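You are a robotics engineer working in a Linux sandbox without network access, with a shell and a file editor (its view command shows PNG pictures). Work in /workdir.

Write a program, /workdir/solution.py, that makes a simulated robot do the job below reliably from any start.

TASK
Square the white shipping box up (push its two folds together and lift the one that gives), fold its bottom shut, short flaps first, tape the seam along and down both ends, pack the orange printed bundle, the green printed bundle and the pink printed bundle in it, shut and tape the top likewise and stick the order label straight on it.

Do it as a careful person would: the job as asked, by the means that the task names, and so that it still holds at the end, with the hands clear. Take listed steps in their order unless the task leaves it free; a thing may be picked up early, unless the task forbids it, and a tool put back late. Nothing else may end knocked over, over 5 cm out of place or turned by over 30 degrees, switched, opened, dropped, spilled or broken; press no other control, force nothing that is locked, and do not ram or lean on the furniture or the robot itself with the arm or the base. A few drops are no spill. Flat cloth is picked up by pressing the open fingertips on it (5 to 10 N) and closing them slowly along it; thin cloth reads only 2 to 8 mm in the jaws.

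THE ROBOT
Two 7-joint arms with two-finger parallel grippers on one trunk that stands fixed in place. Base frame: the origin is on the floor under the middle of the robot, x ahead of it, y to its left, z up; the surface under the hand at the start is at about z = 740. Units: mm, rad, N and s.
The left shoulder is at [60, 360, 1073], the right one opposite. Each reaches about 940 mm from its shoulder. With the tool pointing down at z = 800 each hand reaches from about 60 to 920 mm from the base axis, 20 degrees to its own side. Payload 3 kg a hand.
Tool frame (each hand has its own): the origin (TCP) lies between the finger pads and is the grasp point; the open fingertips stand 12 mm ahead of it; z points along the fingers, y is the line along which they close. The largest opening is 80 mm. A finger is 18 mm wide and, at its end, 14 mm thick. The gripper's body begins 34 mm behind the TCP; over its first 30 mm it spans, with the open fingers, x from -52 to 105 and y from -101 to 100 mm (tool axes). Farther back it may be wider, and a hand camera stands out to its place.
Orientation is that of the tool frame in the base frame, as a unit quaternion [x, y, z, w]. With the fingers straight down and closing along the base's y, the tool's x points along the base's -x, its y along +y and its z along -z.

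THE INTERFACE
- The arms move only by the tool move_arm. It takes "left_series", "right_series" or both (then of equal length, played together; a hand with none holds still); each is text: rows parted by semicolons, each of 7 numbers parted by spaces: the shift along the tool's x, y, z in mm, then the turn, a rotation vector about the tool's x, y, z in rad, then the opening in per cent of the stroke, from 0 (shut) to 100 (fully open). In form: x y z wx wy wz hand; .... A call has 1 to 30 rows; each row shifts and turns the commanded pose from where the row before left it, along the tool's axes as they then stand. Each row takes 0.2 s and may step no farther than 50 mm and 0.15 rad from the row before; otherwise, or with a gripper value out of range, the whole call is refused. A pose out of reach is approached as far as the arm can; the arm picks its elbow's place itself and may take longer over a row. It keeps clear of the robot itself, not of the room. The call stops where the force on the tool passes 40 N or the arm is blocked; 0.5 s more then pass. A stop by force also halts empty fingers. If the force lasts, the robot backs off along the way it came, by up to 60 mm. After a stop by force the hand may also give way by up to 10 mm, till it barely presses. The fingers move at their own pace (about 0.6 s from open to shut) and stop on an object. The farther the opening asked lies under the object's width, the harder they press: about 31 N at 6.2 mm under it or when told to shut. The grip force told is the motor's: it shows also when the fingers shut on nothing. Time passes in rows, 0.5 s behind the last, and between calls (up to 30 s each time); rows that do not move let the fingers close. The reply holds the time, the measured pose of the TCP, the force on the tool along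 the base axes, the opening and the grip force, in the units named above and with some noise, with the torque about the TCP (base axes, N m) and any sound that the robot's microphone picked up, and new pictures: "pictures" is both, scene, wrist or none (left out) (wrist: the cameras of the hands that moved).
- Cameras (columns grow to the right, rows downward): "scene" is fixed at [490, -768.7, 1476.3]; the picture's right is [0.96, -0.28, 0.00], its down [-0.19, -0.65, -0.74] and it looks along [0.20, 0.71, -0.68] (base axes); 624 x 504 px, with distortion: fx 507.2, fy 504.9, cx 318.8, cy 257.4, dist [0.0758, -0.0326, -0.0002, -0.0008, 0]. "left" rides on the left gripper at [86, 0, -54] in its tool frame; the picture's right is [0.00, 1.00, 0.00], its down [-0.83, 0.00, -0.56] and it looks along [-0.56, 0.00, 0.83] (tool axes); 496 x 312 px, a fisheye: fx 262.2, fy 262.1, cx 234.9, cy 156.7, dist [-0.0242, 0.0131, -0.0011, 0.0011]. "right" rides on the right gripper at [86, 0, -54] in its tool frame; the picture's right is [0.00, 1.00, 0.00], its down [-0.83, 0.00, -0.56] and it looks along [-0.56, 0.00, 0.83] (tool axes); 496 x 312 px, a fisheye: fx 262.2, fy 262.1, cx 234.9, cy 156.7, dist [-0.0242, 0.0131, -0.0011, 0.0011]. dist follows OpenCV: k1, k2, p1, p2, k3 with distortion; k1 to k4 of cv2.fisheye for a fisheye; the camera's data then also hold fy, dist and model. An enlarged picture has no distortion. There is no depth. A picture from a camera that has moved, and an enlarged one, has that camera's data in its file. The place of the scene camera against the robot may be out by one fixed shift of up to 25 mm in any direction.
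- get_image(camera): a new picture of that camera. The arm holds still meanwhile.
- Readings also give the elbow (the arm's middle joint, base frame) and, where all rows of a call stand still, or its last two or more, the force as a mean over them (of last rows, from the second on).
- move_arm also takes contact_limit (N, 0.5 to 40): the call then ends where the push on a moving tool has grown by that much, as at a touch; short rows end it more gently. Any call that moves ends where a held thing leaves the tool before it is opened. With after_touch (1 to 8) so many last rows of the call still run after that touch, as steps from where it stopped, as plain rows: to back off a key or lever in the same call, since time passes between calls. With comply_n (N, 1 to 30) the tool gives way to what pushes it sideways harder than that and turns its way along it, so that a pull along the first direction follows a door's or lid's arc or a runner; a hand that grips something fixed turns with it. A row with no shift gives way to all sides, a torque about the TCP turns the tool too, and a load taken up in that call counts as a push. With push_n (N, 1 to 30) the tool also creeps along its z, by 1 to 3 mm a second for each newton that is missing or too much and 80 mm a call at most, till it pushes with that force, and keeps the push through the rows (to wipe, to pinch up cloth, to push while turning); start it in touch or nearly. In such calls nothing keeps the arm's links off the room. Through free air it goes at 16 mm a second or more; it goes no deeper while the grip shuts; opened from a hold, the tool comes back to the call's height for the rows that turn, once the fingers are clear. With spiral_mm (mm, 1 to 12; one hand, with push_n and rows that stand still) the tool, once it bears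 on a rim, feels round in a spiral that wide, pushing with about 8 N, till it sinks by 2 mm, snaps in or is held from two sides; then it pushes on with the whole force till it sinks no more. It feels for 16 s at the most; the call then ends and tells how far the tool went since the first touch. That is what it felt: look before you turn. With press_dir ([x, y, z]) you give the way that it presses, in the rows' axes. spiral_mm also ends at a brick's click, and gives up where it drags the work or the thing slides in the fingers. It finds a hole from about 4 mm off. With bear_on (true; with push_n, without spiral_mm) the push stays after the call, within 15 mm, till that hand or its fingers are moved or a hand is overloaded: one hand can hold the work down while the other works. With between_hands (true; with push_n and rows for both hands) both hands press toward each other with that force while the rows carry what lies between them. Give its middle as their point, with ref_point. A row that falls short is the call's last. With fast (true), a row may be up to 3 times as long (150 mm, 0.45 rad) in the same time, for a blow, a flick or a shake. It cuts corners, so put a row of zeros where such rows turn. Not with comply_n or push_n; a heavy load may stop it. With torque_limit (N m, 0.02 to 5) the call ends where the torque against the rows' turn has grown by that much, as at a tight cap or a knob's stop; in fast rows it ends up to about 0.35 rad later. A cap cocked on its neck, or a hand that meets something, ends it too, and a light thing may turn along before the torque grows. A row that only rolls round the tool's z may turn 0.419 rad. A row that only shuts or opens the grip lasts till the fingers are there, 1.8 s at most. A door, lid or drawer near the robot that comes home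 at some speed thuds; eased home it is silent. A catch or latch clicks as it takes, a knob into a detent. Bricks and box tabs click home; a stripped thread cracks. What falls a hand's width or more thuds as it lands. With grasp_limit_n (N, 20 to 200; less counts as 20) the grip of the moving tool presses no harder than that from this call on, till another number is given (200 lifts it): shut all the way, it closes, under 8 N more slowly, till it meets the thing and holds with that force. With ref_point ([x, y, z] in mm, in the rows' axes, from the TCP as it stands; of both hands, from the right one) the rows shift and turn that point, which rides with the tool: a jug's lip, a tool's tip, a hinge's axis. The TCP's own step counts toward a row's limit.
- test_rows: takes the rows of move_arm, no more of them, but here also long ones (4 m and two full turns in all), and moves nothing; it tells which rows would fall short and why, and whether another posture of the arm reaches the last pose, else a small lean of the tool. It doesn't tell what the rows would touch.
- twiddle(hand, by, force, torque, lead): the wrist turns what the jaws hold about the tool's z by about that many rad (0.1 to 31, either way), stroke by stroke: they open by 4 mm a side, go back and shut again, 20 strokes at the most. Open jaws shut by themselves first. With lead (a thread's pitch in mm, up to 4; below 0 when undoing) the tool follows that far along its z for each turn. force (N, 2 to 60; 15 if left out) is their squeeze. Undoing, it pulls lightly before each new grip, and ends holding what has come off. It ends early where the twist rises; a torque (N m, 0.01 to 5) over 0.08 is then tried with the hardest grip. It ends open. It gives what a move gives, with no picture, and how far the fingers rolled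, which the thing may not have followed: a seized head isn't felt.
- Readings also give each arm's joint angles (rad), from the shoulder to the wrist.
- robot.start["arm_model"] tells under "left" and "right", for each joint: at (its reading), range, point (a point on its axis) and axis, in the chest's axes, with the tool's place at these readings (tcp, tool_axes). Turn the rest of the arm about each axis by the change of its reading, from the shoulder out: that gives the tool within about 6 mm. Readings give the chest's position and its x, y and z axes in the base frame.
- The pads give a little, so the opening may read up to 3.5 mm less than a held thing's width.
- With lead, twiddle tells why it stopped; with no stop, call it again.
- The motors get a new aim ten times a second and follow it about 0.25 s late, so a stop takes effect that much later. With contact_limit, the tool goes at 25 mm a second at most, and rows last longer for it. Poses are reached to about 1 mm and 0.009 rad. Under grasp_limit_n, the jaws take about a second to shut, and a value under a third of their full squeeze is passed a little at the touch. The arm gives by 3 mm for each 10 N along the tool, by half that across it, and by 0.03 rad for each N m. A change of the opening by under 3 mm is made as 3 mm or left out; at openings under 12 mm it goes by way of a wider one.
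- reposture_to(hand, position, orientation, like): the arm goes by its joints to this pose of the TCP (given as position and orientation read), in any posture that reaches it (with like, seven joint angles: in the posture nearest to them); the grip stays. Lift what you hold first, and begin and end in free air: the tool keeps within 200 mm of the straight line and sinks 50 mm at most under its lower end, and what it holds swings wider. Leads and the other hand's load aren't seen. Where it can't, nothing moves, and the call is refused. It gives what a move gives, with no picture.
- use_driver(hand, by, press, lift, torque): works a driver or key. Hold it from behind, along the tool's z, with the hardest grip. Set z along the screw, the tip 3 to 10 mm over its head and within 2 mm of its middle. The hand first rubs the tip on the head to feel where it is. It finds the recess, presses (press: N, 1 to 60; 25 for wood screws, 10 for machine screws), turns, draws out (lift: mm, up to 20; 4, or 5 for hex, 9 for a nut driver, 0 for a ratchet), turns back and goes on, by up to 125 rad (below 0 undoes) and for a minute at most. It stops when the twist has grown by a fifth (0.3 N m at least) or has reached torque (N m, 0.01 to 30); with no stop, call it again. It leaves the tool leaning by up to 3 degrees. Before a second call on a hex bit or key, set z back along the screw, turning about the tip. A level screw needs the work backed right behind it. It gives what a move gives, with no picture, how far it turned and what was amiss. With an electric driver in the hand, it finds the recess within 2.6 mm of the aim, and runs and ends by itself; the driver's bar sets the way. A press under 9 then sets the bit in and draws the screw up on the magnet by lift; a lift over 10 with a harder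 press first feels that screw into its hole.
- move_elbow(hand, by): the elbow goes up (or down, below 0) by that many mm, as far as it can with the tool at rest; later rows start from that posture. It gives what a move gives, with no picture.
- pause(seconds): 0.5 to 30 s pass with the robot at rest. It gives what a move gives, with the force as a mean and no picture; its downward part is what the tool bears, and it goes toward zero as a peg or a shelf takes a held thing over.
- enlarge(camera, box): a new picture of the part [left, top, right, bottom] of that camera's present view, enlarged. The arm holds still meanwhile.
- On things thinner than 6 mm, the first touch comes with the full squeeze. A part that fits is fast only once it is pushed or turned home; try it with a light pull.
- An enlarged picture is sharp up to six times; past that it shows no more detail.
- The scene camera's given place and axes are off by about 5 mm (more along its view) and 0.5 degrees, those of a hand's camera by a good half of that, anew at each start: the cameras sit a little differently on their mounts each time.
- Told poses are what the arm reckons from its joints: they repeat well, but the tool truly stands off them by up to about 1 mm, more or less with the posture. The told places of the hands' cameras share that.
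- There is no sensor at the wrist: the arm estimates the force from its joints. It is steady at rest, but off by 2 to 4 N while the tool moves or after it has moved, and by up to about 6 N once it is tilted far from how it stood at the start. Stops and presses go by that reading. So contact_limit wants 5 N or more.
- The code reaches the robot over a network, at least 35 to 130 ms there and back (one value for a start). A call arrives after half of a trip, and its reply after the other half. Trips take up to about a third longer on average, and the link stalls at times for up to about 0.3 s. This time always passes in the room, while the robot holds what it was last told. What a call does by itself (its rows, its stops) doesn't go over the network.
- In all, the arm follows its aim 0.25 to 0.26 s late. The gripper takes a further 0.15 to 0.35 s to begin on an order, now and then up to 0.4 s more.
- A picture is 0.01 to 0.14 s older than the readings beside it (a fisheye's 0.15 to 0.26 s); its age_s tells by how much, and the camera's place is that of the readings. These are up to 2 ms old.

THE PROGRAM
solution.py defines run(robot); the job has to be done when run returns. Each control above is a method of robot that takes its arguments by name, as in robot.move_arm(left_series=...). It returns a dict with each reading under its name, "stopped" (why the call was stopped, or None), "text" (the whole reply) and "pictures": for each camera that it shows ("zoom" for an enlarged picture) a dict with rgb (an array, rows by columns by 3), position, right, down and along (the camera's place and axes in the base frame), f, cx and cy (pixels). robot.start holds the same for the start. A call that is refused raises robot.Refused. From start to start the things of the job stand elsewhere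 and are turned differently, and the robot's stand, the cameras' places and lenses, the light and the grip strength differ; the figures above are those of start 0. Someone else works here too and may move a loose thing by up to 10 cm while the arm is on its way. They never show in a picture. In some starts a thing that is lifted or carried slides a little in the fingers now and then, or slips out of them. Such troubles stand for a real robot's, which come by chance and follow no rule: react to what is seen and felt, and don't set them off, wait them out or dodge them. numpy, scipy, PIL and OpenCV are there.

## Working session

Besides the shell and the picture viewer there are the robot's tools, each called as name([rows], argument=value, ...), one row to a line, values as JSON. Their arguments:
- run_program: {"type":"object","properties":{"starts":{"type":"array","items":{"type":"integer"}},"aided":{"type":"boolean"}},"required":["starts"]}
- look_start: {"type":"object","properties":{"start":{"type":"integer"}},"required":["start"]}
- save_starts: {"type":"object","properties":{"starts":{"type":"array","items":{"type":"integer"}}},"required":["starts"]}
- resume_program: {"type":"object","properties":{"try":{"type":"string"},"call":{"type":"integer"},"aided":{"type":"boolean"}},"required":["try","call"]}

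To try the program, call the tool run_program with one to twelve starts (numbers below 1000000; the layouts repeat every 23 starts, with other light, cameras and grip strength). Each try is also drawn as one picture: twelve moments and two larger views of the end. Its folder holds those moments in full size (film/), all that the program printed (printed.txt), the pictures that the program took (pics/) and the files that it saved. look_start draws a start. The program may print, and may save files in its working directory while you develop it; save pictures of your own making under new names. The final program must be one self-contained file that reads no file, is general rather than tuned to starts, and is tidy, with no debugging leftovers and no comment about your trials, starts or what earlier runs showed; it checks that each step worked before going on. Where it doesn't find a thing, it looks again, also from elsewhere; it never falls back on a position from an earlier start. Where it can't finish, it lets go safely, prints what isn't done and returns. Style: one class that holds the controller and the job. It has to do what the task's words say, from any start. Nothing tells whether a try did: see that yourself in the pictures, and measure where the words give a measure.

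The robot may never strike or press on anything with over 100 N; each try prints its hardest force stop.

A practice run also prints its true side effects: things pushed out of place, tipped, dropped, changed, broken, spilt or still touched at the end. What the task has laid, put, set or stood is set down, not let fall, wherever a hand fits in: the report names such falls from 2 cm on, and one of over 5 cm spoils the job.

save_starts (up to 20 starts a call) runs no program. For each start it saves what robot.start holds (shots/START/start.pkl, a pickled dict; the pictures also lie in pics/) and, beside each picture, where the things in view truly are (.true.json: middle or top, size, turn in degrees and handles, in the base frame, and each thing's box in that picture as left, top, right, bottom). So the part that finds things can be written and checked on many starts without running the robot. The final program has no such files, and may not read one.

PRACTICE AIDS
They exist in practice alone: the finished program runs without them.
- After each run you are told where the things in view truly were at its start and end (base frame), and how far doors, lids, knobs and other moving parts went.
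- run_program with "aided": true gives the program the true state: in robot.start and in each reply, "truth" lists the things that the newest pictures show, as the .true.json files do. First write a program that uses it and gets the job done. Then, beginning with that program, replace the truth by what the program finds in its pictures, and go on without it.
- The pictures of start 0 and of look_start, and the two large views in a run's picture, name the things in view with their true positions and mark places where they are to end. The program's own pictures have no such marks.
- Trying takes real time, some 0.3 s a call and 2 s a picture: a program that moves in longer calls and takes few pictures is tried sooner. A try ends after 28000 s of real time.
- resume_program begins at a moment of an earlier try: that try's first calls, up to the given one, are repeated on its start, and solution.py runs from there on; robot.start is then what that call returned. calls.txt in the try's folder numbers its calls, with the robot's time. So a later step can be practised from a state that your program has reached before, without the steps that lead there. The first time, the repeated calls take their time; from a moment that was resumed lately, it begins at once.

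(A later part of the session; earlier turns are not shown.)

```bash
cd /workdir; cat src/d_job.py
```

```text
    # ------------------------------------------------------------ squaring up

    def lay_out(self):
        """Slide the flat box under two fingertips to where both folds are free."""
        self.look_at_flat()
        goal = self.place_for_flat()

        def press(hand, spot, height):
            centre, u, _ = axes(spot, height)
            return resting(centre - SIDE[hand] * 120.0 * u, Z, downward(-SIDE[hand] * u))

        self.travel(900.0, *(press(hand, self.box, 770.0) for hand in HANDS))
        self.both(press, [(self.box, 770.0)])
        self.both(press, [(self.box, TABLE + 4.0)], step=5.0, settle=2)
        self.both(press, [(goal, TABLE + 4.0)], step=8.0, swing=2.0, settle=1)
        self.both(press, [(goal, 770.0)], step=10.0)
        self.box = goal
        self.look_at_flat()

    def open_flat(self):
        """Push the folds together, lift the one that gives and bend the creases past square."""
        centre, u, n = axes(self.box, TABLE + 3.0)
        hinge = centre - (WIDE - LONG) / 2 * u

        def on_fold(hand, long_up, short_up, squeeze, lean=0.0, slide=0.0, lift=0.0):
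            pivot = hinge + slide * u + lift * Z
            short = cos(short_up) * u + sin(short_up) * Z
            folds = {'left': pivot + LONG * (sin(long_up) * Z - cos(long_up) * u), 'right': pivot + WIDE * short}
            inward = SIDE[hand] * unit(folds['right'] - folds['left'])
            spread = long_up + short_up
            point = folds[hand] + (squeeze - 1.2 * CARD * sin(spread / 2)) * inward
            if hand == 'left':
                rotation, above_tip = downward(-u, lean), 1.0
                point = point + np.interp(spread, [60, 100], [0, 8]) * short
            else:
                rotation, above_tip = downward(u, np.interp(spread, [100, 130], [0, 8])), 4.0
            return point + rotation @ [FINGER_HALF, 0.0, above_tip - TIP], rotation, 0.0

        self.both(on_fold, [(0, 2, -9, 0, 0, 120), (0, 2, -9, 0, 0, 30)])
        self.both(on_fold, [(0, 2, -9)], step=8.0)
        self.both(on_fold, [(0, 2, 10)], step=3.0, settle=1)
        self.both(on_fold, [(0, 6, 10), (0, 12, 9), (0, 20, 6), (4, 22, 6)], step=4.0)
        self.both(on_fold, [(10, 30, 3), (15, 35, 3), (25, 45, 3, 10, 10), (35, 55, 3, 20, 25), (42, 65, 3, 28, 35),
                            (46, 74, 3, 35, 35), (50, 80, 3, 40, 35)], step=8.0, settle=1)
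        self.trace('open130')
        self.wait(30)
        self.both(on_fold, [(42, 75, 2, 35, 35), (30, 72, 2, 28, 35), (20, 68, 2, 20, 35), (10, 62, 2, 12, 35),
                            (1, 56, 2, 8, 35)], step=8.0, settle=1)
        self.trace('down')
        self.move(left=shifted(self.aim['left'], -14 * u), right=on_fold('right', 1, 56, -12, 0, 35), step=4.0)
        self.move(left=shifted(self.aim['left'], 200 * Z - 10 * u),
                  right=shifted(self.aim['right'], 30 * u + 150 * Z), step=20.0)
        self.trace('free')

    @staticmethod
    def clamp(point, outward, axis, roll, tilt):
        """Open fingertips against a wall; at roll 0 the camera is up and the wrist raised by tilt."""
        rotation = turn(axis, roll) @ frame(-cos(tilt) * outward - sin(tilt) * Z, Z)
        return point - rotation @ [FINGER_HALF * np.clip(tilt / 7.0, -1, 1), 0.0, TIP], rotation, 75.0

    def stand_up(self):
        """Take the lying sleeve between both hands and stand it on its top flaps."""
        self.look_at_sleeve()
        centre, u, n = axes(self.box)
        start = centre + 80.0 / np.tan(np.radians(self.box[3])) * u - 80.0 * cos(self.box[3]) * u
        goal = np.array([self.station[0], centre[1], self.box[2]])
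        end = axes(goal)[0] + 32.0 * n

        def on_end(hand, part, apart, lift=0.0):
            height = 129.0 * sin(90 * part) + 112.0 * cos(90 * part) + 12.0 * min(1, 8 * part, 8 * (1 - part))
            middle = start + (end - start) * part + (TABLE + 2.0 + height + lift) * Z
            return self.clamp(middle - SIDE[hand] * apart * u, -SIDE[hand] * u, -u, 90 * part - 60, 25.0)

        for hand in HANDS:
            self.rise(1100.0, hand)
            self.repose(hand, on_end(hand, 0, 260.0, 270.0), 'tip')
        self.both(on_end, [(0, 200.0, 60.0), (0, 180.0)], step=30.0)
        self.trace('near')
        self.both(on_end, [(0, 129.0)], step=4.0, settle=1)
        self.trace('squeezed')
        self.both(on_end, [(part, 129.0) for part in np.linspace(0, 1, 17)], settle=1)
        self.trace('up')
        self.both(on_end, [(1, 165.0)], step=4.0)
        self.both(on_end, [(1, 240.0, 150.0)])
        self.box = np.array([*goal, 80.0])
        self.go_home()

    def on_long_flap(self, hand, spot, corner, height, opening):
        """The waypoint for pinching a long flap of the upturned box from above."""
        centre, u, n = axes(spot, height)
        across = sin(corner) * n + cos(corner) * u
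        return centre + SIDE[hand] * ((WIDE / 2 + CARD / 2) * across - 90.0 * u), downward(-SIDE[hand] * u), opening

    def take_long_flaps(self):
        spot, corner = self.box[:3], self.box[3]
        self.travel(1070.0, *(self.on_long_flap(hand, spot, corner, 1020.0, 50.0) for hand in HANDS))
        self.both(self.on_long_flap, [(spot, corner, 1020.0, 50.0)])
        self.both(self.on_long_flap, [(spot, corner, 974.0, 50.0)], step=12.0)
        self.grip(0.0, *HANDS)
        self.trace('pinched')
        self.both(self.on_long_flap, [(spot, corner, 984.0, 0.0)], step=5.0)

    def leave_long_flaps(self, spot):
        self.both(self.on_long_flap, [(spot, 90.0, 974.0, 0.0)], step=5.0, settle=1)
        self.grip(60.0, *HANDS)
        self.rise(1070.0, step=25.0)
        self.box = np.array([*spot[:3], 90.0])

    def square(self):
        """Shear the standing box by its long flaps until it stays square by itself."""
        self.look_at_upturned()
        for attempt in range(3):
            spot = self.box[:3]
            self.take_long_flaps()
            self.both(self.on_long_flap, [(spot, corner, 984.0, 0.0) for corner in np.linspace(self.box[3], 132, 8)],
                      step=8.0, settle=1)
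            self.trace('sheared')
            self.wait(30)
            self.both(self.on_long_flap, [(spot, corner, 984.0, 0.0) for corner in np.linspace(132, 90, 8)], step=8.0, settle=1)
            self.trace('back')
            self.leave_long_flaps(spot)
            self.look_at_upturned()
            if abs(self.box[3] - 90.0) < 3.0:
                return

    # ------------------------------------------------------------ folding

    def fold_short_bottom(self):
        """Press both short flaps far into the upturned box, so that they stay shut."""
        centre, u, n = axes(self.box, CREASES['bottom'][0])

        def on_flap(hand, inward, up):
            point = centre - SIDE[hand] * (LONG / 2 - inward + 40.0) * u + up * Z
            return point + TIP * Z, downward(-n), 100.0

        self.travel(1070.0, *(on_flap(hand, -26, 50) for hand in HANDS))
        self.both(on_flap, [(-26, 50)])
        self.both(on_flap, [(8, 45), (20, 25), (22, 0), (19, -20), (15, -36)], step=6.0, settle=1)
        self.trace('fold')
        self.wait(30)
        self.both(on_flap, [(22, 0), (20, 60), (10, 150)], step=12.0)
        self.look_at_upturned()

    def carry_to_station(self):
        self.take_long_flaps()
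        start = self.box[:3]
        self.both(self.on_long_flap, [(start + (self.station - start) * part, 90.0, 984.0, 0.0)
                                      for part in np.linspace(0, 1, 15)], step=20.0)
        self.leave_long_flaps(self.station)
        self.look_at_upturned()

    def behind_long_flap(self, hand, end, shut, reach, lean, gap=0.0):
        """Shut fingers on a long flap's outside, reach mm from its crease; shut is 0 upright, 90 closed."""
        centre, u, n = axes(self.box, CREASES[end][1])
        out = SIDE[hand] * n
        rotation = downward(out, lean)
        crease = centre + (WIDE / 2 + CARD / 2) * out + 30.0 * u
        flap, normal = cos(shut) * Z - sin(shut) * out, sin(shut) * Z + cos(shut) * out
        if shut < -lean:
            edge = crease + FLAP * flap + (CARD / 2 + gap) * rotation[:, 0]
            return edge + rotation @ [FINGER_HALF, 0.0, FLAP - reach - TIP], rotation, 0.0
        return resting(crease + reach * flap + (CARD / 2 + gap) * normal, normal, rotation)

    def fold_long_bottom(self):
        def on_flap(hand, *stage):
            return self.behind_long_flap(hand, 'bottom', *stage)

        self.travel(1070.0, *(on_flap(hand, 0, 62, 15, 18) for hand in HANDS))
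        self.both(on_flap, [(0, 62, 15, 14)], step=30.0)
        self.both(on_flap, [(shut, np.interp(shut, [45, 90], [62, 48]), 15 + shut / 9, -shut / 45)
                            for shut in range(0, 91, 10)], step=6.0, settle=1)
        self.trace('closed')
        self.wait(30)
        self.take_over_flaps('bottom')

    def on_seam(self, end, along, aside, swivel, lean, gap, opening):
        """The left hand's waypoint for holding the shut flaps; swivel 0 has the wrist aside, 90 at the near end."""
        centre, u, n = axes(self.box, CREASES[end][1] + CARD / 2 + gap)
        return resting(centre + along * u + aside * n, Z, downward(turn(Z, swivel) @ n, lean), opening)

    def take_over_flaps(self, end):
        """Set the left hand astride the seam's near end, so that it holds both flaps and frees the right."""
        def astride(shut, gap=0.0):
            return self.on_seam(end, -105, 58 * (1 - sin(shut)), 90, 40, 58 * cos(shut) + gap, 60)

        self.move(right=self.behind_long_flap('right', end, 90, 48, 25, -6), step=3.0)
        self.move(left=[self.behind_long_flap('left', end, shut, 50, 25, 3) for shut in (75, 60, 45, 30, 15)]
                  + [self.behind_long_flap('left', end, 10, 110, 25, 20)], step=10.0)
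        self.trace('let up')
        self.move(left=[shifted(astride(0, 60), 60 * axes(self.box)[2]), astride(0, 40), astride(10)], step=25.0)
        self.move(left=[astride(shut) for shut in range(20, 81, 10)] + [astride(90, -7)], step=5.0, settle=1)
        self.trace('astride')
        self.move(right=shifted(self.aim['right'], 60 * Z), step=15.0)
        self.trace('held')

    def fold_top(self):
        """Fold the short flaps in; the right hand keeps them down till a long flap lies over them."""
        self.look_at_upright()
        centre, u, n = axes(self.box, CREASES['top'][0])

        def on_short(hand, inward, up):
            point = centre - SIDE[hand] * (LONG / 2 - inward + FINGER_HALF) * u + up * Z
            for lean in range(0, 26, 2):
                waypoint = resting(point, Z, downward(-u, lean))
                if stretch(hand, waypoint) < REACH:
                    break
            return waypoint

        def on_long(hand, *stage):
            return self.behind_long_flap(hand, 'top', *stage)

        def over_shorts(height):
            return centre - 25.0 * n + (height - centre[2] + TIP) * Z, downward(-n), 0.0

        self.travel(970.0, *(on_short(hand, -26, 130) for hand in HANDS))
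        self.both(on_short, [(-26, 50)])
        self.both(on_short, [(8, 45), (20, 25), (22, 0), (21, -21)], step=6.0, settle=1)
        self.trace('shorts')
        self.wait(30)
        self.both(on_short, [(22, 0), (20, 60), (10, 120)], step=12.0)
        self.travel(950.0, left=on_long('left', -79, 66, 25, 20), right=over_shorts(900.0))
        self.move(right=over_shorts(830.0))
        self.move(right=over_shorts(778.0), step=5.0, settle=1, contact_limit=15, may_stop=True)
        self.trace('clamp')
        raising = [(shut, 66, 25, -1) for shut in range(-79, 1, 10)]
        self.move(left=on_long('left', -79, 66, 25, 15), step=20.0)
        self.move(left=[on_long('left', *stage) for stage in raising]
                  + [on_long('left', shut, 62, 25 + shut / 2, -1) for shut in range(10, 41, 10)], step=6.0, settle=1)
        self.trace('p40')
        self.move(right=[over_shorts(900.0), shifted(over_shorts(960.0), -100.0 * n)], step=15.0)
        self.move(left=[on_long('left', shut, 78 - 0.4 * shut, 57 - 0.3 * shut, -2) for shut in range(50, 91, 10)],
                  step=6.0, settle=1)
        self.trace('p90')
        self.move(right=[shifted(on_long('right', -79, 66, 25, 20), 100.0 * Z), on_long('right', -79, 66, 25, 15)], step=20.0)
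        self.move(right=[on_long('right', *stage) for stage in raising]
                  + [on_long('right', shut, np.interp(shut, [40, 90], [62, 48]), 25, -2) for shut in range(10, 91, 10)],
                  step=6.0, settle=1)
        self.trace('q90')
        self.wait(30)
        self.take_over_flaps('top')

    # ------------------------------------------------------------ taping

    def on_gun(self, lift, opening=None):
        centre, u, _ = axes(self.things['gun'], GUN_HEIGHT + lift)
        return centre + turn(Z, bearing(u)) @ GUN_GRIP, downward(-u, 12.0), opening

    def gun_route(self):
        """The way from the lying gun to where it hangs head down by the box; the jaws stay level."""
        centre, u, n = axes(self.box, 1150.0)
        start, end = self.on_gun(300.0), centre + 147.0 * u - 96.0 * n
        route = [self.on_gun(20.0), start]
        for part, yawed, pitch in (0.3, 0.35, 0), (0.6, 0.7, 0), (0.8, 0.9, 15), (1, 1, 35), (1, 1, 90):
            yaw = (1 - yawed) * self.things['gun'][2] + yawed * (self.box[2] - 90.0)
            route.append((start[0] + (end - start[0]) * part, turn(Z, yaw) @ turn(Y, pitch) @ downward(-X, 12.0)))
        return route

    def fetch_gun(self):
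        self.look_at_gun()
        self.travel(900.0, right=self.on_gun(0.0, 70.0))
        self.move(right=self.on_gun(50.0))
        self.move(right=self.on_gun(0.0), step=10.0, settle=1)
        self.trace('at gun', False)
        self.grip(0.0, 'right')
        in_hand = downward(-X, 12.0).T
        self.held = in_hand @ (ROLLER - GUN_GRIP), in_hand
        self.move(right=self.gun_route(), step=15.0, swing=5.0)

    def return_gun(self):
        self.move(right=self.gun_route()[::-1], step=15.0, swing=5.0)
        self.move(right=self.on_gun(0.0), step=4.0, settle=1, may_stop=True)
        self.grip(70.0, 'right')
        self.held = None
        self.rise(900.0, 'right', step=25.0)

    def with_gun(self, end, along, up, lean=0.0):
        """The waypoint that puts the roller's axis over the seam; lean tips the handle toward the robot."""
        centre, u, n = axes(self.box, CREASES[end][1] + CARD / 2)
        rotation = turn(n, -lean) @ frame(-n, -Z) @ self.held[1].T
        return centre + along * u + up * Z - rotation @ self.held[0], rotation

    def feel_wall(self, end, along, up, lean):
        """Bring the roller toward an end wall until the arm gives; return where along the seam it stands."""
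        centre, u, _ = axes(self.box)
        outward = np.sign(along)
        for _ in range(8):
            self.move(right=self.with_gun(end, along, up, lean), step=3.0, settle=2)
            place, rotation = self.pose('right')
            stands = (place + rotation @ self.held[0] - centre) @ u
            if (stands - along) * outward > 2.4:
                return stands
            along = stands - 3.5 * outward
        raise RuntimeError('the tape gun does not meet the box')

    def start_tape(self, end, push):
        """Stick the tape low on the far end and roll it over the edge; return the roller's height on top."""
        face = HALF_LONG + ROLLER_RADIUS
        lean = next((lean for lean in range(-24, 0, 2)
                     if stretch('right', self.with_gun(end, face + 15, -TAPE_END, lean)) < REACH), 0)
        self.move(right=[self.with_gun(end, face + 15, 30), self.with_gun(end, face + 15, -TAPE_END, lean)], step=15.0, swing=5.0)
        self.move(right=self.with_gun(end, face + 5, -TAPE_END, lean), step=5.0)
        stands = self.feel_wall(end, face, -TAPE_END, lean)
        print('   far wall', stands - face, lean)
        self.box[:2] += (stands - face) * axes(self.box)[1][:2]
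        self.move(right=self.with_gun(end, face - push, -TAPE_END, lean), step=3.0, settle=2)
        self.trace('wall')
        self.move(right=[self.with_gun(end, face - push, -18, lean), self.with_gun(end, face - 6, -6, lean)], step=4.0)
        self.trace('wall top ' + self.heard, False)
        self.move(right=[self.with_gun(end, HALF_LONG + np.interp(up, [0, 60], [7, 11]) * cos(up),
                                       -3 + np.interp(up, [0, 90], [10, 17]) * sin(up), lean * (1 - up / 90))
                         for up in range(15, 91, 15)] + [self.with_gun(end, HALF_LONG - 6, 16)], step=3.0, swing=3.0, settle=2)
        free, height = self.force('right')[2], 16.0
        while self.force('right')[2] - free < 7.0:
            height -= 1.2
            if height < 0.0:
                raise RuntimeError('the roller does not come down on the box')
            self.move(right=self.with_gun(end, HALF_LONG - 6, height), settle=2)
        print('   top', height, self.force('right')[2] - free)
        return height

    def tape(self, end):
        """Run one strip up the far end, along the seam and down the near end, and cut it."""
        self.fetch_gun()
        self.look_at_held_gun(end)
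        for push in 11.0, 16.0, 20.0:
            self.heard = ''
            height = self.start_tape(end, push)
            self.move(right=self.with_gun(end, 60, height), step=8.0)
            if 'rip' in self.heard:
                break
            self.move(right=self.with_gun(end, 60, 30), step=8.0)
        else:
            raise RuntimeError('the tape does not stick')
        self.move(right=self.with_gun(end, 0, height), step=8.0)
        self.trace('middle')
        self.hold_taped_part(end)
        self.move(right=[self.with_gun(end, along, height - lean / 25, lean)
                         for along, lean in ((-40, 10), (-80, 25), (-120, 40), (-HALF_LONG, 45))], step=8.0)
        self.trace('edge')
        self.move(right=[self.with_gun(end, -HALF_LONG - 13 * sin(over), height - 13.5 + 13 * cos(over), 55)
                         for over in range(15, 91, 15)] + [self.with_gun(end, -HALF_LONG - 13.5, height - 20, 55)], step=3.0)
        stands = self.feel_wall(end, -HALF_LONG - 11, height - 20, 55)
        print('   near wall', stands + HALF_LONG + ROLLER_RADIUS)
        low = height - 10 - TAPE_END
        self.move(right=[self.with_gun(end, stands + 5.5, up, 55) for up in (height - 21, low)], step=4.0, settle=1)
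        self.trace('down')
        self.heard = ''
        for lean in range(45, 24, -5):
            blade = max(ROLLER_RADIUS, 26 * cos(lean) - 11 * sin(lean))
            self.move(right=self.with_gun(end, stands + 3.5 + ROLLER_RADIUS - blade, low, lean), step=5.0, swing=2.0, settle=1)
            if 'snap' in self.heard:
                break
        else:
            raise RuntimeError('the tape is not cut')
        print('   cut at', lean)
        self.move(right=self.with_gun(end, stands - 50, low, lean), step=5.0)
        self.leave_box_top()
        self.move(right=[self.with_gun(end, stands - 50, 60, lean), self.with_gun(end, -100, 70, 15)], step=15.0, swing=5.0)
        self.return_gun()

    def hold_taped_part(self, end):
        """Take the left hand out of the gun's way and hold the box behind the roller."""
        _, u, n = axes(self.box)
        beside = self.on_seam(end, 60, 58, 0, 35, 30, 40)
        self.move(left=[shifted(self.aim['left'], 30 * Z - 30 * u), shifted(self.aim['left'], 90 * Z - 70 * u + 200 * n),
                        shifted(beside, 120 * n + 50 * Z), beside])
        self.move(left=self.on_seam(end, 60, 58, 0, 35, -4, 40), step=6.0, settle=1)
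        self.trace('rehold')

    def leave_box_top(self):
        n = axes(self.box)[2]
        self.move(left=[shifted(self.aim['left'], 30 * Z), shifted(self.aim['left'], 100 * Z + 150 * n)], step=25.0)
        self.go_home('left')

    # ------------------------------------------------------------ packing

    def turn_over(self):
        """Take the box between both hands and roll it onto its taped bottom."""
        self.look_at_shut('bottom')
        centre, u, n = axes(self.box)

        def on_wall(hand, height, apart, part, back=0.0):
            point = centre + height * Z + SIDE[hand] * apart * n - back * X
            return self.clamp(point, SIDE[hand] * n, n, 180 * (part - 1), 58 * part - 22)

        for hand in HANDS:
            self.rise(1100.0, hand)
            self.repose(hand, on_wall(hand, 1130.0, 200.0, 0, 70.0), 'turn')
        self.both(on_wall, [(970.0, 140.0, 0), (853.0, 100.0, 0)], step=30.0)
        self.both(on_wall, [(853.0, HALF_WIDE - 6, 0)], step=4.0, settle=2)
        self.trace('squeezed')
        self.both(on_wall, [(935.0, HALF_WIDE - 6, 0)], step=10.0)
        self.both(on_wall, [(935.0, HALF_WIDE - 6, part) for part in np.linspace(0, 1, 33)])
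        self.both(on_wall, [(808.0, HALF_WIDE - 6, 1)], step=10.0, settle=1)
        self.both(on_wall, [(800.0, HALF_WIDE - 6, 1)], step=3.0, settle=2)
        self.trace('over')
        self.both(on_wall, [(800.0, 100.0, 1)], step=4.0)
        self.both(on_wall, [(950.0, 200.0, 1)])
        self.go_home()

    def spread(self):
        """Bend the long top flaps outward, to give the hand room."""
        self.look_at_upright()
        centre, u, n = axes(self.box, CREASES['top'][1])

        def on_flap(hand, outward, up, lean=0.0):
            rotation = downward(SIDE[hand] * n, lean)
            return centre + SIDE[hand] * (WIDE / 2 + CARD / 2 + outward) * n + up * Z - TIP * rotation[:, 2], rotation, 0.0

        self.travel(970.0, *(on_flap(hand, -22, 120, 15) for hand in HANDS))
        self.both(on_flap, [(-22, 58, 15)], step=20.0)
        self.both(on_flap, [(-5, 58, 12), (15, 52, 8), (30, 38, 4), (38, 18), (36, 0), (32, -18), (27, -32)],
                  step=6.0, settle=3)
        self.trace('spread')
        self.both(on_flap, [(36, 0), (38, 70), (60, 130)], step=10.0)

    def grasp_for(self, spot):
        """Choose a hand, an end of the bundle and a lean; return them with the grip and the bundle's pose in it."""
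        choices = []
        for hand in HANDS:
            for flip in 0.0, 180.0:
                centre, far, across = axes([*spot[:2], spot[2] + flip], TABLE + BUNDLE[2] / 2)
                for pitch, roll, off_centre in (8, 0, 45), (15, 0, 60), (10, 8, 50), (10, -8, 50), (15, 15, 60), (15, -15, 60):
                    level = downward(far, pitch, -far)
                    tip = centre - off_centre * far + (BUNDLE[2] / 2 - 16.0) * Z
                    rotation = turn(far, roll) @ level
                    grip = tip - TIP * rotation[:, 2], rotation
                    held = level.T @ (centre - tip) + TIP * Z, level.T @ frame(Z, far)
                    joint = last_joint(hand, grip)
                    cost = (pitch + abs(roll) + 10 * (hand == 'right') + 5 * max(0.0, stretch(hand, grip) - REACH)
                            + 5 * max(0.0, joint - 105.0, -200.0 - joint) + stretch(hand, grip) / 100)
                    choices.append((cost, hand, grip, held))
        return min(choices, key=lambda choice: choice[0])[1:]

    def pick_bundle(self, colour):
        self.look_at_bundle(colour)
        hand, grip, held = self.grasp_for(self.things[colour])
        self.travel(960.0, **{hand: (*grip, 70.0)})
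        self.move(**{hand: shifted(grip, 25.0 * Z)})
        self.move(**{hand: grip}, step=8.0, settle=1)
        self.grip(0.0, hand)
        self.held = held
        self.trace('gripped')
        self.move(**{hand: shifted(grip, 30.0 * Z)}, step=8.0)
        self.rise(990.0, hand, step=20.0)
        return hand

    def with_bundle(self, aside, height, roll):
        """The waypoint that has the held bundle's middle over the box, its far end a little down."""
        centre, u, n = axes(self.box, height)
        rotation = turn(u, roll) @ turn(n, 9.0) @ frame(Z, u) @ self.held[1].T
        return centre + aside * n - rotation @ self.held[0], rotation

    def pack(self, colour):
        """Lay a bundle in the box; the second one also nudges the first against the wall."""
        enter, leave, roll = {'orange': (40, 40, 8), 'green': (-8, 8, 0), 'pink': (-40, -40, -8)}[colour]
        hand = self.pick_bundle(colour)
        self.travel(990.0, **{hand: self.with_bundle(enter, 960.0, roll)}, step=20.0, swing=5.0, settle=1)
        self.look_at_held_bundle(hand, colour)
        self.move(**{hand: [self.with_bundle(enter, 950.0, roll), self.with_bundle(enter, 815.0, roll)]}, step=12.0)
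        self.move(**{hand: self.with_bundle(enter, 775.0, roll)}, step=4.0, contact_limit=5, may_stop=True)
        if leave != enter:
            self.move(**{hand: [shifted(self.aim[hand], 3.0 * Z + aside * axes(self.box)[2]) for aside in (0, leave - enter)]},
                      step=3.0, settle=1)
        self.trace('low')
        self.grip(60.0, hand)
        self.held = None
        self.rise(990.0, hand, step=20.0)
        self.trace('out')
        self.look_into_box(hand)

    # ------------------------------------------------------------ labelling

    @staticmethod
    def with_label(point, forward, pitch, opening):
        """Fingers pointing forward and down by pitch, closing from above and below."""
        return point, frame(cos(pitch) * forward - sin(pitch) * Z, np.cross(Z, forward)), opening

    def peel_label(self):
        self.look_at_feeder()
        centre, forward, _ = axes(self.things['label'], LABEL_HEIGHT)
        bar = centre - 36.0 * forward

        def at_bar(back, up, pitch, opening):
            return self.with_label(bar + up * Z - back * (cos(32) * forward - sin(32) * Z), forward, pitch, opening)

        self.travel(950.0, right=at_bar(130, 80, 90, 50.0))
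        self.move(right=[at_bar(98, 22, 32, 50.0), at_bar(48, 2, 32, 50.0)], step=25.0, swing=5.0)
        self.move(right=at_bar(18, 2, 32, 50.0), step=4.0, settle=1)
        self.grip(0.0, 'right')
        self.move(right=at_bar(22, 20, 32, 0.0), step=3.0)
        self.move(right=at_bar(18, 122, 32, 0.0), step=5.0)
        self.move(right=at_bar(70, 190, 45, 0.0), step=15.0, swing=5.0)
        self.trace('peeled')

    def stick_label(self):
        """Lay the label along one flap from its far edge, let go, and rub it down."""
        self.look_at_shut('top')
        self.go_home('left')
        self.peel_label()
        centre, u, n = axes(self.box, CREASES['top'][1] + CARD / 2)
        centre = centre - 40.0 * n

        def over_box(along, up, pitch, opening=0.0):
            return self.with_label(centre + along * u + up * Z, u, pitch, opening)

        self.move(right=[over_box(-15, 180, 45), over_box(-7, 120, 45)], step=15.0, swing=4.0, settle=3)
        self.look_at_held_label()
        self.move(right=over_box(-7, 86, 45), step=3.0, settle=2)
        self.move(right=[over_box(57 - 105.5 * cos(angle), 105.5 * sin(angle), pitch)
                         for angle, pitch in ((45, 46), (35, 50), (25, 56), (18, 62))], step=4.0, settle=2)
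        self.trace('laid')
        self.grip(25.0, 'right')
        self.move(right=[over_box(-60, 33, 70, 25.0), over_box(-80, 38, 80, 25.0)], step=3.0)
        self.move(right=over_box(-90, 100, 90, 0.0), step=8.0)
        self.trace('let go')
        rub = [resting(centre + along * u + up * Z, Z, downward(n), 0.0)
               for along, up in ((40, 40), (40, -3), (-45, -3), (-45, 40))]
        self.move(right=rub[0])
        self.move(right=rub[1:], step=5.0)
        self.trace('rubbed')
        self.look_at_label()
        self.go_home()
```

```bash
cd /workdir; cat src/y_aids.py dev/steps.py src/z_dev.py dev/mk.py
```

```text
    def fresh(s, *names):
        for cam in ('left', 'right', 'scene'):
            if all(n in s.T for n in names): break
            s.note(s.robot.get_image(camera=cam))
        return [s.T.get(n) for n in names]
    def corner(s):
        for n, k in (('left wall', 1), ('right wall', 1), ('back wall', -1)):
            t = s.T.get('white shipping box ' + n)
            if t: return t['now'] if k > 0 else 180 - t['now']
    def survey(s):
        s.go_home(); s.save('survey'); s.note(s.robot.get_image(camera='scene'))
        for c in COLOURS: t = s.T[c + ' printed bundle']; s.things[c] = np.array([*t['centre'][:2], t['yaw']])
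        t = s.T['red tape gun']; s.things['gun'] = np.array([*t['handles'][0][:2], t['yaw']])
        t = s.T['order label']; s.things['label'] = np.array([*t['centre'][:2], t['yaw'] + 90])
        s.box = s.true_flat(); s.table_edge = 541. if s.box[0] < 750 else 591.
        s.station = np.array([s.table_edge + 115, (s.things['gun'][1] + 243 + min(s.things[c][1] for c in COLOURS if s.things[c][1] > s.box[1] + 100) - 272) / 2, -20.]); print('   station', s.station)
    def true_flat(s):
        t, = s.fresh('white shipping box inside'); c, u, n = axes([*t['top'][:2], t['yaw']]); return np.array([*(c + 80 * u + 40 * n)[:2], t['yaw']])
    def look_at_flat(s):
        c, u, n = axes(s.box); s.hover(c, -u, 150., 1030.); s.save('flat'); s.box = s.true_flat(); print('   flat', s.box)
    def place_for_flat(s):
        return np.array([s.table_edge + 65, s.box[1], -90.])
    def look_at_sleeve(s):
        c, u, n = axes(s.box); s.hover(c, -u, 180., 1100.); s.save('sleeve')
        t, = s.fresh('white shipping box inside'); c, u, n = axes([*t['top'][:2], t['yaw']]); k = s.corner()
        s.box = np.array([*(c + 80 * cos(k) * u + 40 * n)[:2], t['yaw'], k]); print('   sleeve', s.box)
    def look_at_upturned(s):
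        c, u, n = axes(s.box); s.hover(c, -u if s.box[2] < -55 else n, 130. if s.box[2] < -55 else 85., 1170.); s.save('upturned')
        t, = s.fresh('white shipping box inside'); c, u, n = axes([*t['top'][:2], t['yaw']]); k = s.corner()
        s.box = np.array([*(c + 80 * cos(k) * u + 80 * (sin(k) - 1) * n)[:2], t['yaw'], k]); print('   upturned', s.box, brief(s.T.values()))
    def true_box(s):
        t, = s.fresh('white shipping box'); c, u, n = axes([*t['centre'][:2], t['yaw']])
        yaw = (t['yaw'] + 20 + 90) % 180 - 90 - 20; c, u, n = axes([*t['centre'][:2], yaw])
        return np.array([*(c + 81.7 * n * np.sign((axes(s.box)[0] - c) @ n))[:2], yaw, 90.])
    def look_at_shut(s, end):
        c, u, n = axes(s.box); s.hover(c, n, 85., 1100. if end == 'bottom' else 1020.); s.save('shut_' + end); s.box = s.true_box(); print('   shut', s.box, brief(s.T.values()))
    def look_at_upright(s):
        c, u, n = axes(s.box); s.hover(c, n, 85., 1090.); s.save('upright'); s.box = s.true_box(); print('   upright', s.box, brief(s.T.values()))
    def look_at_gun(s):
        s.peer('right', axes(s.things['gun'])[0] + 50 * X, 1030.); s.save('gun', ['right'])
        t, = s.fresh('red tape gun'); s.things['gun'] = np.array([*t['handles'][0][:2], t['yaw']]); print('   gun', s.things['gun'])
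    def gun_in_hand(s):
        t = s.T.get('red tape gun')
        if t:
            p, R = s.pose('right'); Q = s.held[1].T @ R.T; print('   gun in hand', Q @ (np.array(t['handles'][0]) - p) + GUN_GRIP, Q @ (np.array(t['centre']) - p) + GUN_GRIP)
    def look_at_held_gun(s, end):
        s.move(right=s.with_gun(end, 150, 45), step=15., swing=5., settle=1); s.save('heldgun', ['left']); s.gun_in_hand()
    def look_at_bundle(s, colour):
        c = axes(s.things[colour])[0]; hand = 'left' if c[1] > 0 else 'right'
        s.peer(hand, c, 1000.); s.save('bundle_' + colour, [hand])
        t, = s.fresh(colour + ' printed bundle'); s.things[colour] = np.array([*t['centre'][:2], t['yaw']]); print('   ', colour, s.things[colour])
    def look_at_held_bundle(s, hand, colour):
        s.save('held_' + colour, held=s.held); p, R = s.pose(hand)
        t, = s.fresh(colour + ' printed bundle'); print('   in hand', R.T @ (np.array(t['centre']) - p), s.held[0], t['tilt'])
        s.box = s.true_box()
    def look_at_feeder(s):
        s.peer('right', axes(s.things['label'])[0], 1020.); s.save('feeder', ['right'])
        t, = s.fresh('order label'); s.things['label'] = np.array([*t['centre'][:2], t['yaw'] + 90]); print('   label', s.things['label'])
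    def look_at_held_label(s):
        s.save('heldlabel'); print('    ', s.T.get('order label'))
    def look_at_label(s):
        s.look_at_shut('top'); print('    ', s.T.get('order label'))
    def look_into_box(s, hand):
        s.save('inbox'); c, u, n = axes(s.box)
        print('    ', [(t['name'][:5], round((t['centre'] - c) @ u), round((t['centre'] - c) @ n), t['centre'][2], t['yaw'], t['tilt']) for t in s.T.values() if 'bundle' in t['name']], brief(s.T.values()))
STEPS = [('survey', 'survey'), ('lay', 'lay_out'), ('open', 'open_flat'), ('tip', 'stand_up'), ('square', 'square'), ('short', 'fold_short_bottom'), ('carry', 'carry_to_station'),
         ('long', 'fold_long_bottom'), ('tape1', 'tape', 'bottom'), ('flip', 'turn_over'), ('splay', 'spread'), ('orange', 'pack', 'orange'), ('green', 'pack', 'green'), ('pink', 'pack', 'pink'),
         ('top', 'fold_top'), ('tape2', 'tape', 'top'), ('label', 'stick_label')]

import pickle, os
np.set_printoptions(precision=1, suppress=True, linewidth=200)
class Proxy:
    def __init__(s, robot, n): s.r, s.n, s.Refused, s.start = robot, n, robot.Refused, robot.start
    def __getattr__(s, name):
        f = getattr(s.r, name)
        def g(**k):
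            s.n += 1
            return f(**k)
        return g
def brief(truth):
    o = []
    for t in truth:
        n = t['name']
        if n == 'white shipping box': o.insert(0, 'BOX%s y%.0f t%.0f' % ([int(v) for v in t['centre']], t['yaw'], t['tilt']))
        elif 'now' in t: o.append(''.join(w[0] for w in n.split()[3:]).replace('bw', 'Bw') + '=%.0f' % t['now'])
    return ' '.join(sorted(o))
class Dev(Packer):
    k = 0; T = {}; margin = {}
    def note(s, reply):
        r = super().note(reply)
        if 'truth' in reply: s.T = {**s.T, **{t['name']: t for t in reply['truth']}}; s.seen = reply['truth']
        lo, hi = np.array([-2.86,-1.73,-2.86,0.1,-2.86,-0.58,-3.65]), np.array([2.86,1.73,2.86,3.04,2.86,3.12,2.08])
        for h in HANDS:
            if h + '_joint angles' in reply:
                q = np.array(reply[h + '_joint angles']); m = np.minimum(q - lo, hi - q)
                if m.min() < s.margin.get(h, (9,))[0]: s.margin[h] = (round(float(m.min()), 2), 'j%d' % (m.argmin() + 1), s.robot.n)
        if reply.get('stopped') and 'changed' not in reply['stopped'] or 'out of reach' in reply['text']: print('  !! call', s.robot.n, reply.get('stopped'), [t[:200] for t in reply['text'].split('\n') if 'out of reach' in t])
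        if 'thud' in str(reply.get('heard')): print('  !! thud at', s.robot.n)
        return r
    def show(s, tag):
        o = [tag, '#%d' % s.robot.n, 't=%.0f' % s.reading['time']]
        for h in HANDS: o.append('%s%s f%s w%.0f' % (h[0].upper(), np.round(s.pose(h)[0]).astype(int), s.force(h), s.width(h)))
        print(' '.join(' '.join(o).split()))
    def trace(s, tag, pic=None):
        s.show(tag)
        if TRACE if pic is None else pic:
            rep = s.note(s.robot.get_image(camera='scene')); s.k += 1
            cv2.imwrite('s%02d_%s.png' % (s.k, tag), rep['pictures']['scene']['rgb'][:, :, ::-1])
            if 'truth' in rep: print('     ', brief(rep['truth']))
    def save(s, tag, hands=HANDS, **extra):
        s.T = {}
        P = {h: s.note(s.robot.get_image(camera=h))['pictures'][h] for h in hands}
        s.k += 1
        pickle.dump(dict(pictures=P, truth=s.T, reading={k: v for k, v in s.reading.items() if k not in ('pictures', 'arm_model')}, box=s.box, **extra), open('v%02d_%s.pkl' % (s.k, tag), 'wb'))
#AIDS
def run(robot):
    first, n = 0, 0
    if RESUME:
        n, d = pickle.load(open('/workdir/runs/%s/at_%s.pkl' % RESUME, 'rb')); first = [a for a, *_ in STEPS].index(RESUME[1])
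    p = Dev(Proxy(robot, n))
    if RESUME: p.__dict__.update(d)
    for name, fn, *args in STEPS[first:]:
        pickle.dump((p.robot.n, {k: v for k, v in p.__dict__.items() if k != 'robot'}), open('at_%s.pkl' % name, 'wb'))
        print('==', name, 'call', p.robot.n, p.margin); p.margin = {}
        if name == STOP: return
        try: getattr(p, fn)(*args)
        except (RuntimeError, robot.Refused) as e:
            import traceback
            print('FAILED', e, [(f.name, f.lineno) for f in traceback.extract_tb(e.__traceback__)][1:]); p.trace('failed', True); print([p.reading[h + '_joint angles'] for h in HANDS]); return
    print('== end', p.robot.n, p.margin)
import sys, glob, pickle
# usage: mk.py [stop=..] [resume=try:step] [trace=0/1] [aids=0/1]
o = dict(a.split('=') for a in sys.argv[1:])
src = ''.join(open(f).read() for f in sorted(glob.glob('/workdir/src/[a-x]_*.py')))
res = tuple(o['resume'].split(':')) if 'resume' in o else None
dev = open('/workdir/src/z_dev.py').read().replace('#AIDS', open('/workdir/src/y_aids.py').read() + open('/workdir/src/y_exp.py').read())
src += '\nRESUME = %r\nSTOP = %r\nTRACE = %s\n' % (res, o.get('stop'), o.get('trace', '1')) + open('/workdir/dev/steps.py').read() + dev
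open('/workdir/solution.py', 'w').write(src); compile(src, 'solution.py', 'exec')
if res: print('resume', res[0], 'call', pickle.load(open('/workdir/runs/%s/at_%s.pkl' % res, 'rb'))[0])
```

```bash
cd /workdir; ls runs/058_start0 runs/043_start0 runs/042_start0; cat runs/058_start0/printed.txt; cat dev/mont.py; cat runs/043_start0/printed.txt | head -60
```

```text
runs/042_start0:
calls.txt
film
film.png
pics
printed.txt
s01_near.pkl
s01_near.png
s02_fold.pkl
s02_fold.png
s03_short.pkl
s03_short.png
s04_touch.pkl
s04_touch.png
s05_p-65.pkl
s05_p-65.png
s06_p-45.pkl
s06_p-45.png
s07_p-20.pkl
s07_p-20.png
s08_p0.pkl
s08_p0.png
s09_p20.pkl
s09_p20.png
s10_failed.pkl
s10_failed.png
solution.py

runs/043_start0:
calls.txt
film
film.png
pics
printed.txt
s01_clamp.pkl
s01_clamp.png
s02_p0.pkl
s02_p0.png
s03_p40.pkl
s03_p40.png
s04_unclamp.pkl
s04_unclamp.png
s05_p90.pkl
s05_p90.png
s06_q0.pkl
s06_q0.png
s07_q40.pkl
s07_q40.png
s08_q90.pkl
s08_q90.png
s09_lrel.pkl
s09_lrel.png
solution.py

runs/058_start0:
at_tape2.pkl
at_top.pkl
calls.txt
film
film.png
pics
printed.txt
s38_shorts.png
s39_clamp.png
s40_p40.png
s41_p90.png
s42_q90.png
s43_let up.png
s44_astride.png
s45_held.png
s48_failed.png
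solution.py
v37_upright.pkl
v46_gun.pkl
v47_heldgun.pkl
== top call 228 {'left': (0.77, 'j2', 225), 'right': (0.97, 'j4', 219)}
   upright [661.3 -45.7 -21.   90. ] BOX[632, -122, 787] y159 t90 Bw=91 btf=-78 ftf=-79 lbf=90 ltf=0 lw=89 rbf=90 rtf=-0 rw=89
shorts #234 t=606 L[548 -14 849] f[ 3.2 -1.3 9.6] w0 R[775 -87 837] f[-10.9 -3.5 22.7] w0
      BOX[632, -122, 787] y159 t90 Bw=91 btf=-78 ftf=-79 lbf=90 ltf=130 lw=89 rbf=90 rtf=78 rw=89
clamp #240 t=648 L[754 112 969] f[ 0. 1.2 -1.2] w0 R[652 -67 795] f[ 1. -1.4 4.7] w0
      BOX[633, -122, 787] y159 t90 Bw=91 btf=-78 ftf=-79 lbf=90 ltf=93 lw=89 rbf=90 rtf=91 rw=89
p40 #244 t=658 L[707 -17 911] f[-1.7 3. -1.7] w0 R[652 -67 794] f[ 1.4 -1.1 4.2] w0
      BOX[633, -122, 787] y159 t90 Bw=91 btf=-79 ftf=-79 lbf=90 ltf=93 lw=89 rbf=90 rtf=91 rw=89
p90 #247 t=665 L[705 -23 869] f[-1.5 1.2 -0.7] w0 R[ 616 -164 973] f[ 0.4 -0.7 -1.7] w0
      BOX[633, -122, 787] y159 t90 Bw=91 btf=-79 ftf=-79 lbf=90 ltf=79 lw=89 rbf=90 rtf=54 rw=89
q90 #251 t=678 L[705 -23 869] f[-1.6 1.6 -1. ] w0 R[675 -92 857] f[-3.4 -2.4 14.7] w0
      BOX[657, -67, 787] y164 t90 Bw=91 btf=-78 ftf=-7 lbf=90 ltf=79 lw=89 rbf=90 rtf=54 rw=89
let up #255 t=715 L[723 26 977] f[-1.6 1.8 -1.6] w0 R[676 -92 857] f[-4.9 -3.1 18.9] w0
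      BOX[657, -67, 787] y164 t90 Bw=91 btf=-78 ftf=-7 lbf=90 ltf=79 lw=89 rbf=90 rtf=54 rw=89
astride #258 t=724 L[559 -13 876] f[ 2.1 14.1 22. ] w46 R[678 -99 852] f[ -1.9 -16.1 10.2] w0
      BOX[661, -58, 787] y168 t90 Bw=91 btf=-78 ftf=-21 lbf=90 ltf=79 lw=89 rbf=90 rtf=54 rw=89
held #260 t=726 L[557 -15 869] f[0.2 6.8 8.8] w48 R[674 -94 903] f[-0.8 -2.1 -7. ] w0
      BOX[662, -50, 787] y177 t90 Bw=91 btf=-78 ftf=-22 lbf=90 ltf=79 lw=89 rbf=90 rtf=63 rw=89
== tape2 call 261 {'left': (0.21, 'j6', 258), 'right': (0.7, 'j2', 233)}
   gun [ 652. -346.   -2.]
at gun #266 t=735 L[556 -16 864] f[-0.6 1.9 -0.7] w48 R[ 709 -346 764] f[ 0.3 -0.3 -0.6] w55
   gun in hand [-0.   0.1  2.5] [93.9 16.9  2.6]
FAILED the tape gun does not meet the box [('tape', 574), ('start_tape', 549), ('feel_wall', 540)]
failed #281 t=768 L[556 -16 864] f[-0.9 2.1 -0.3] w48 R[ 869 -124 934] f[-1.8 -1.2 -7.1] w22
      BOX[663, -49, 787] y178 t90 Bw=91 bbf=90 btf=-78 fbf=90 ftf=-31 ltf=79 rbf=90 rtf=68 rw=89
[[1.025, 0.555, -0.232, 2.265, 0.585, -0.351, -0.099], [-0.024, 1.08, 0.227, 1.072, 1.45, 1.054, 1.386]]
import sys, cv2, numpy as np
# usage: mont.py out cols height files...
out, cols, H = sys.argv[1], int(sys.argv[2]), int(sys.argv[3])
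ims = []
for f in sys.argv[4:]:
    flip = f.endswith('@'); f = f.rstrip('@')
    im = cv2.imread(f)
    if flip: im = im[::-1, ::-1].copy()
    im = cv2.resize(im, (int(im.shape[1] * H / im.shape[0]), H), interpolation=cv2.INTER_AREA if H < im.shape[0] else cv2.INTER_CUBIC)
    cv2.putText(im, f.split('/')[-1][:-4], (3, 13), 0, 0.45, (0, 255, 255), 1)
    ims.append(im)
rows = [np.hstack(ims[i:i + cols]) for i in range(0, len(ims), cols)]
W = max(r.shape[1] for r in rows)
cv2.imwrite(out, np.vstack([np.pad(r, ((0, 0), (0, W - r.shape[1]), (0, 0))) for r in rows]))
[('orange printed bundle', [729.0, 285.0, 754.0]), ('green printed bundle', [733.0, 334.0, 754.0]), ('pink printed bundle', [650.0, -84.0, 761.0])]
[646.2 -88.3 832.5] 18.0
clamp t=693 L[704 90 963] f[-0.3 0.3 -0.8] w0 e0 R[ 639 -112 788] f[ 0.3 -1.2 5.4] w0 e4
      BOX[621, -166, 787] y162 t90 Bw=91 bbf=90 btf=-78 fbf=90 ftf=-86 lbf=90 ltf=101 lw=89 rbf=90 rtf=101
p0 t=702 L[677 3 906] f[-0.2 4.2 -1.3] w0 e1 R[ 639 -112 787] f[ 0.5 -1. 4.3] w0 e3
      BOX[621, -166, 787] y162 t90 Bw=91 bbf=90 btf=1 fbf=90 ftf=-87 lbf=90 ltf=102 lw=89 rbf=90 rtf=102
p40 t=704 L[665 -34 884] f[-0.5 3.5 -0.4] w0 e1 R[ 639 -112 787] f[ 0.6 -1. 4. ] w0 e3
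      BOX[621, -166, 787] y162 t90 Bw=91 bbf=90 btf=41 fbf=90 ftf=-87 lbf=90 ltf=102 lw=89 rbf=90 rtf=102
unclamp t=708 L[665 -34 884] f[-1.2 3.9 0.5] w0 e2 R[ 608 -207 973] f[0.5 0.3 0.2] w0 e1
      BOX[621, -166, 787] y162 t90 Bw=91 bbf=90 btf=41 fbf=90 ftf=-79 lbf=90 ltf=85 lw=89 rtf=88 rw=89
p90 t=712 L[662 -42 849] f[-12.1 -2.1 34.4] w0 e19 R[ 607 -207 973] f[0.8 0.1 0.3] w0 e1
      BOX[620, -162, 788] y161 t90 Bw=91 bbf=90 btf=90 fbf=90 ftf=-79 lbf=90 ltf=90 lw=89 rbf=90 rtf=90
q0 t=722 L[662 -42 849] f[-11. -2.1 34. ] w0 e19 R[ 617 -179 906] f[-0.1 -1.4 -0.2] w0 e1
      BOX[621, -162, 787] y161 t90 Bw=91 bbf=90 btf=90 fbf=90 ftf=-2 lbf=90 ltf=90 lw=89 rbf=90 rtf=90
q40 t=724 L[663 -42 849] f[-10.8 -2.2 33.9] w0 e19 R[ 629 -141 889] f[ 1.1 -2.1 1.4] w0 e1
      BOX[621, -162, 787] y161 t90 Bw=91 bbf=90 btf=90 fbf=90 ftf=38 lbf=90 ltf=90 lw=89 rbf=90 rtf=90
q90 t=727 L[663 -42 849] f[-9.2 -3.4 32.9] w0 e19 R[ 633 -130 849] f[-1.9 6.1 24.1] w0 e14
      BOX[621, -162, 787] y161 t90 Bw=91 bbf=90 btf=90 fbf=90 ftf=90 lbf=90 ltf=90 lw=89 rbf=90 rtf=90
lrel t=762 L[669 -18 968] f[-0.2 1.3 -1.8] w0 e0 R[ 623 -159 968] f[ 0.2 0.5 -0.8] w0 e0
      BOX[621, -162, 787] y161 t90 Bw=91 bbf=90 btf=30 fbf=90 ftf=30 ltf=86 lw=89 rbf=90 rtf=87 rw=89
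```

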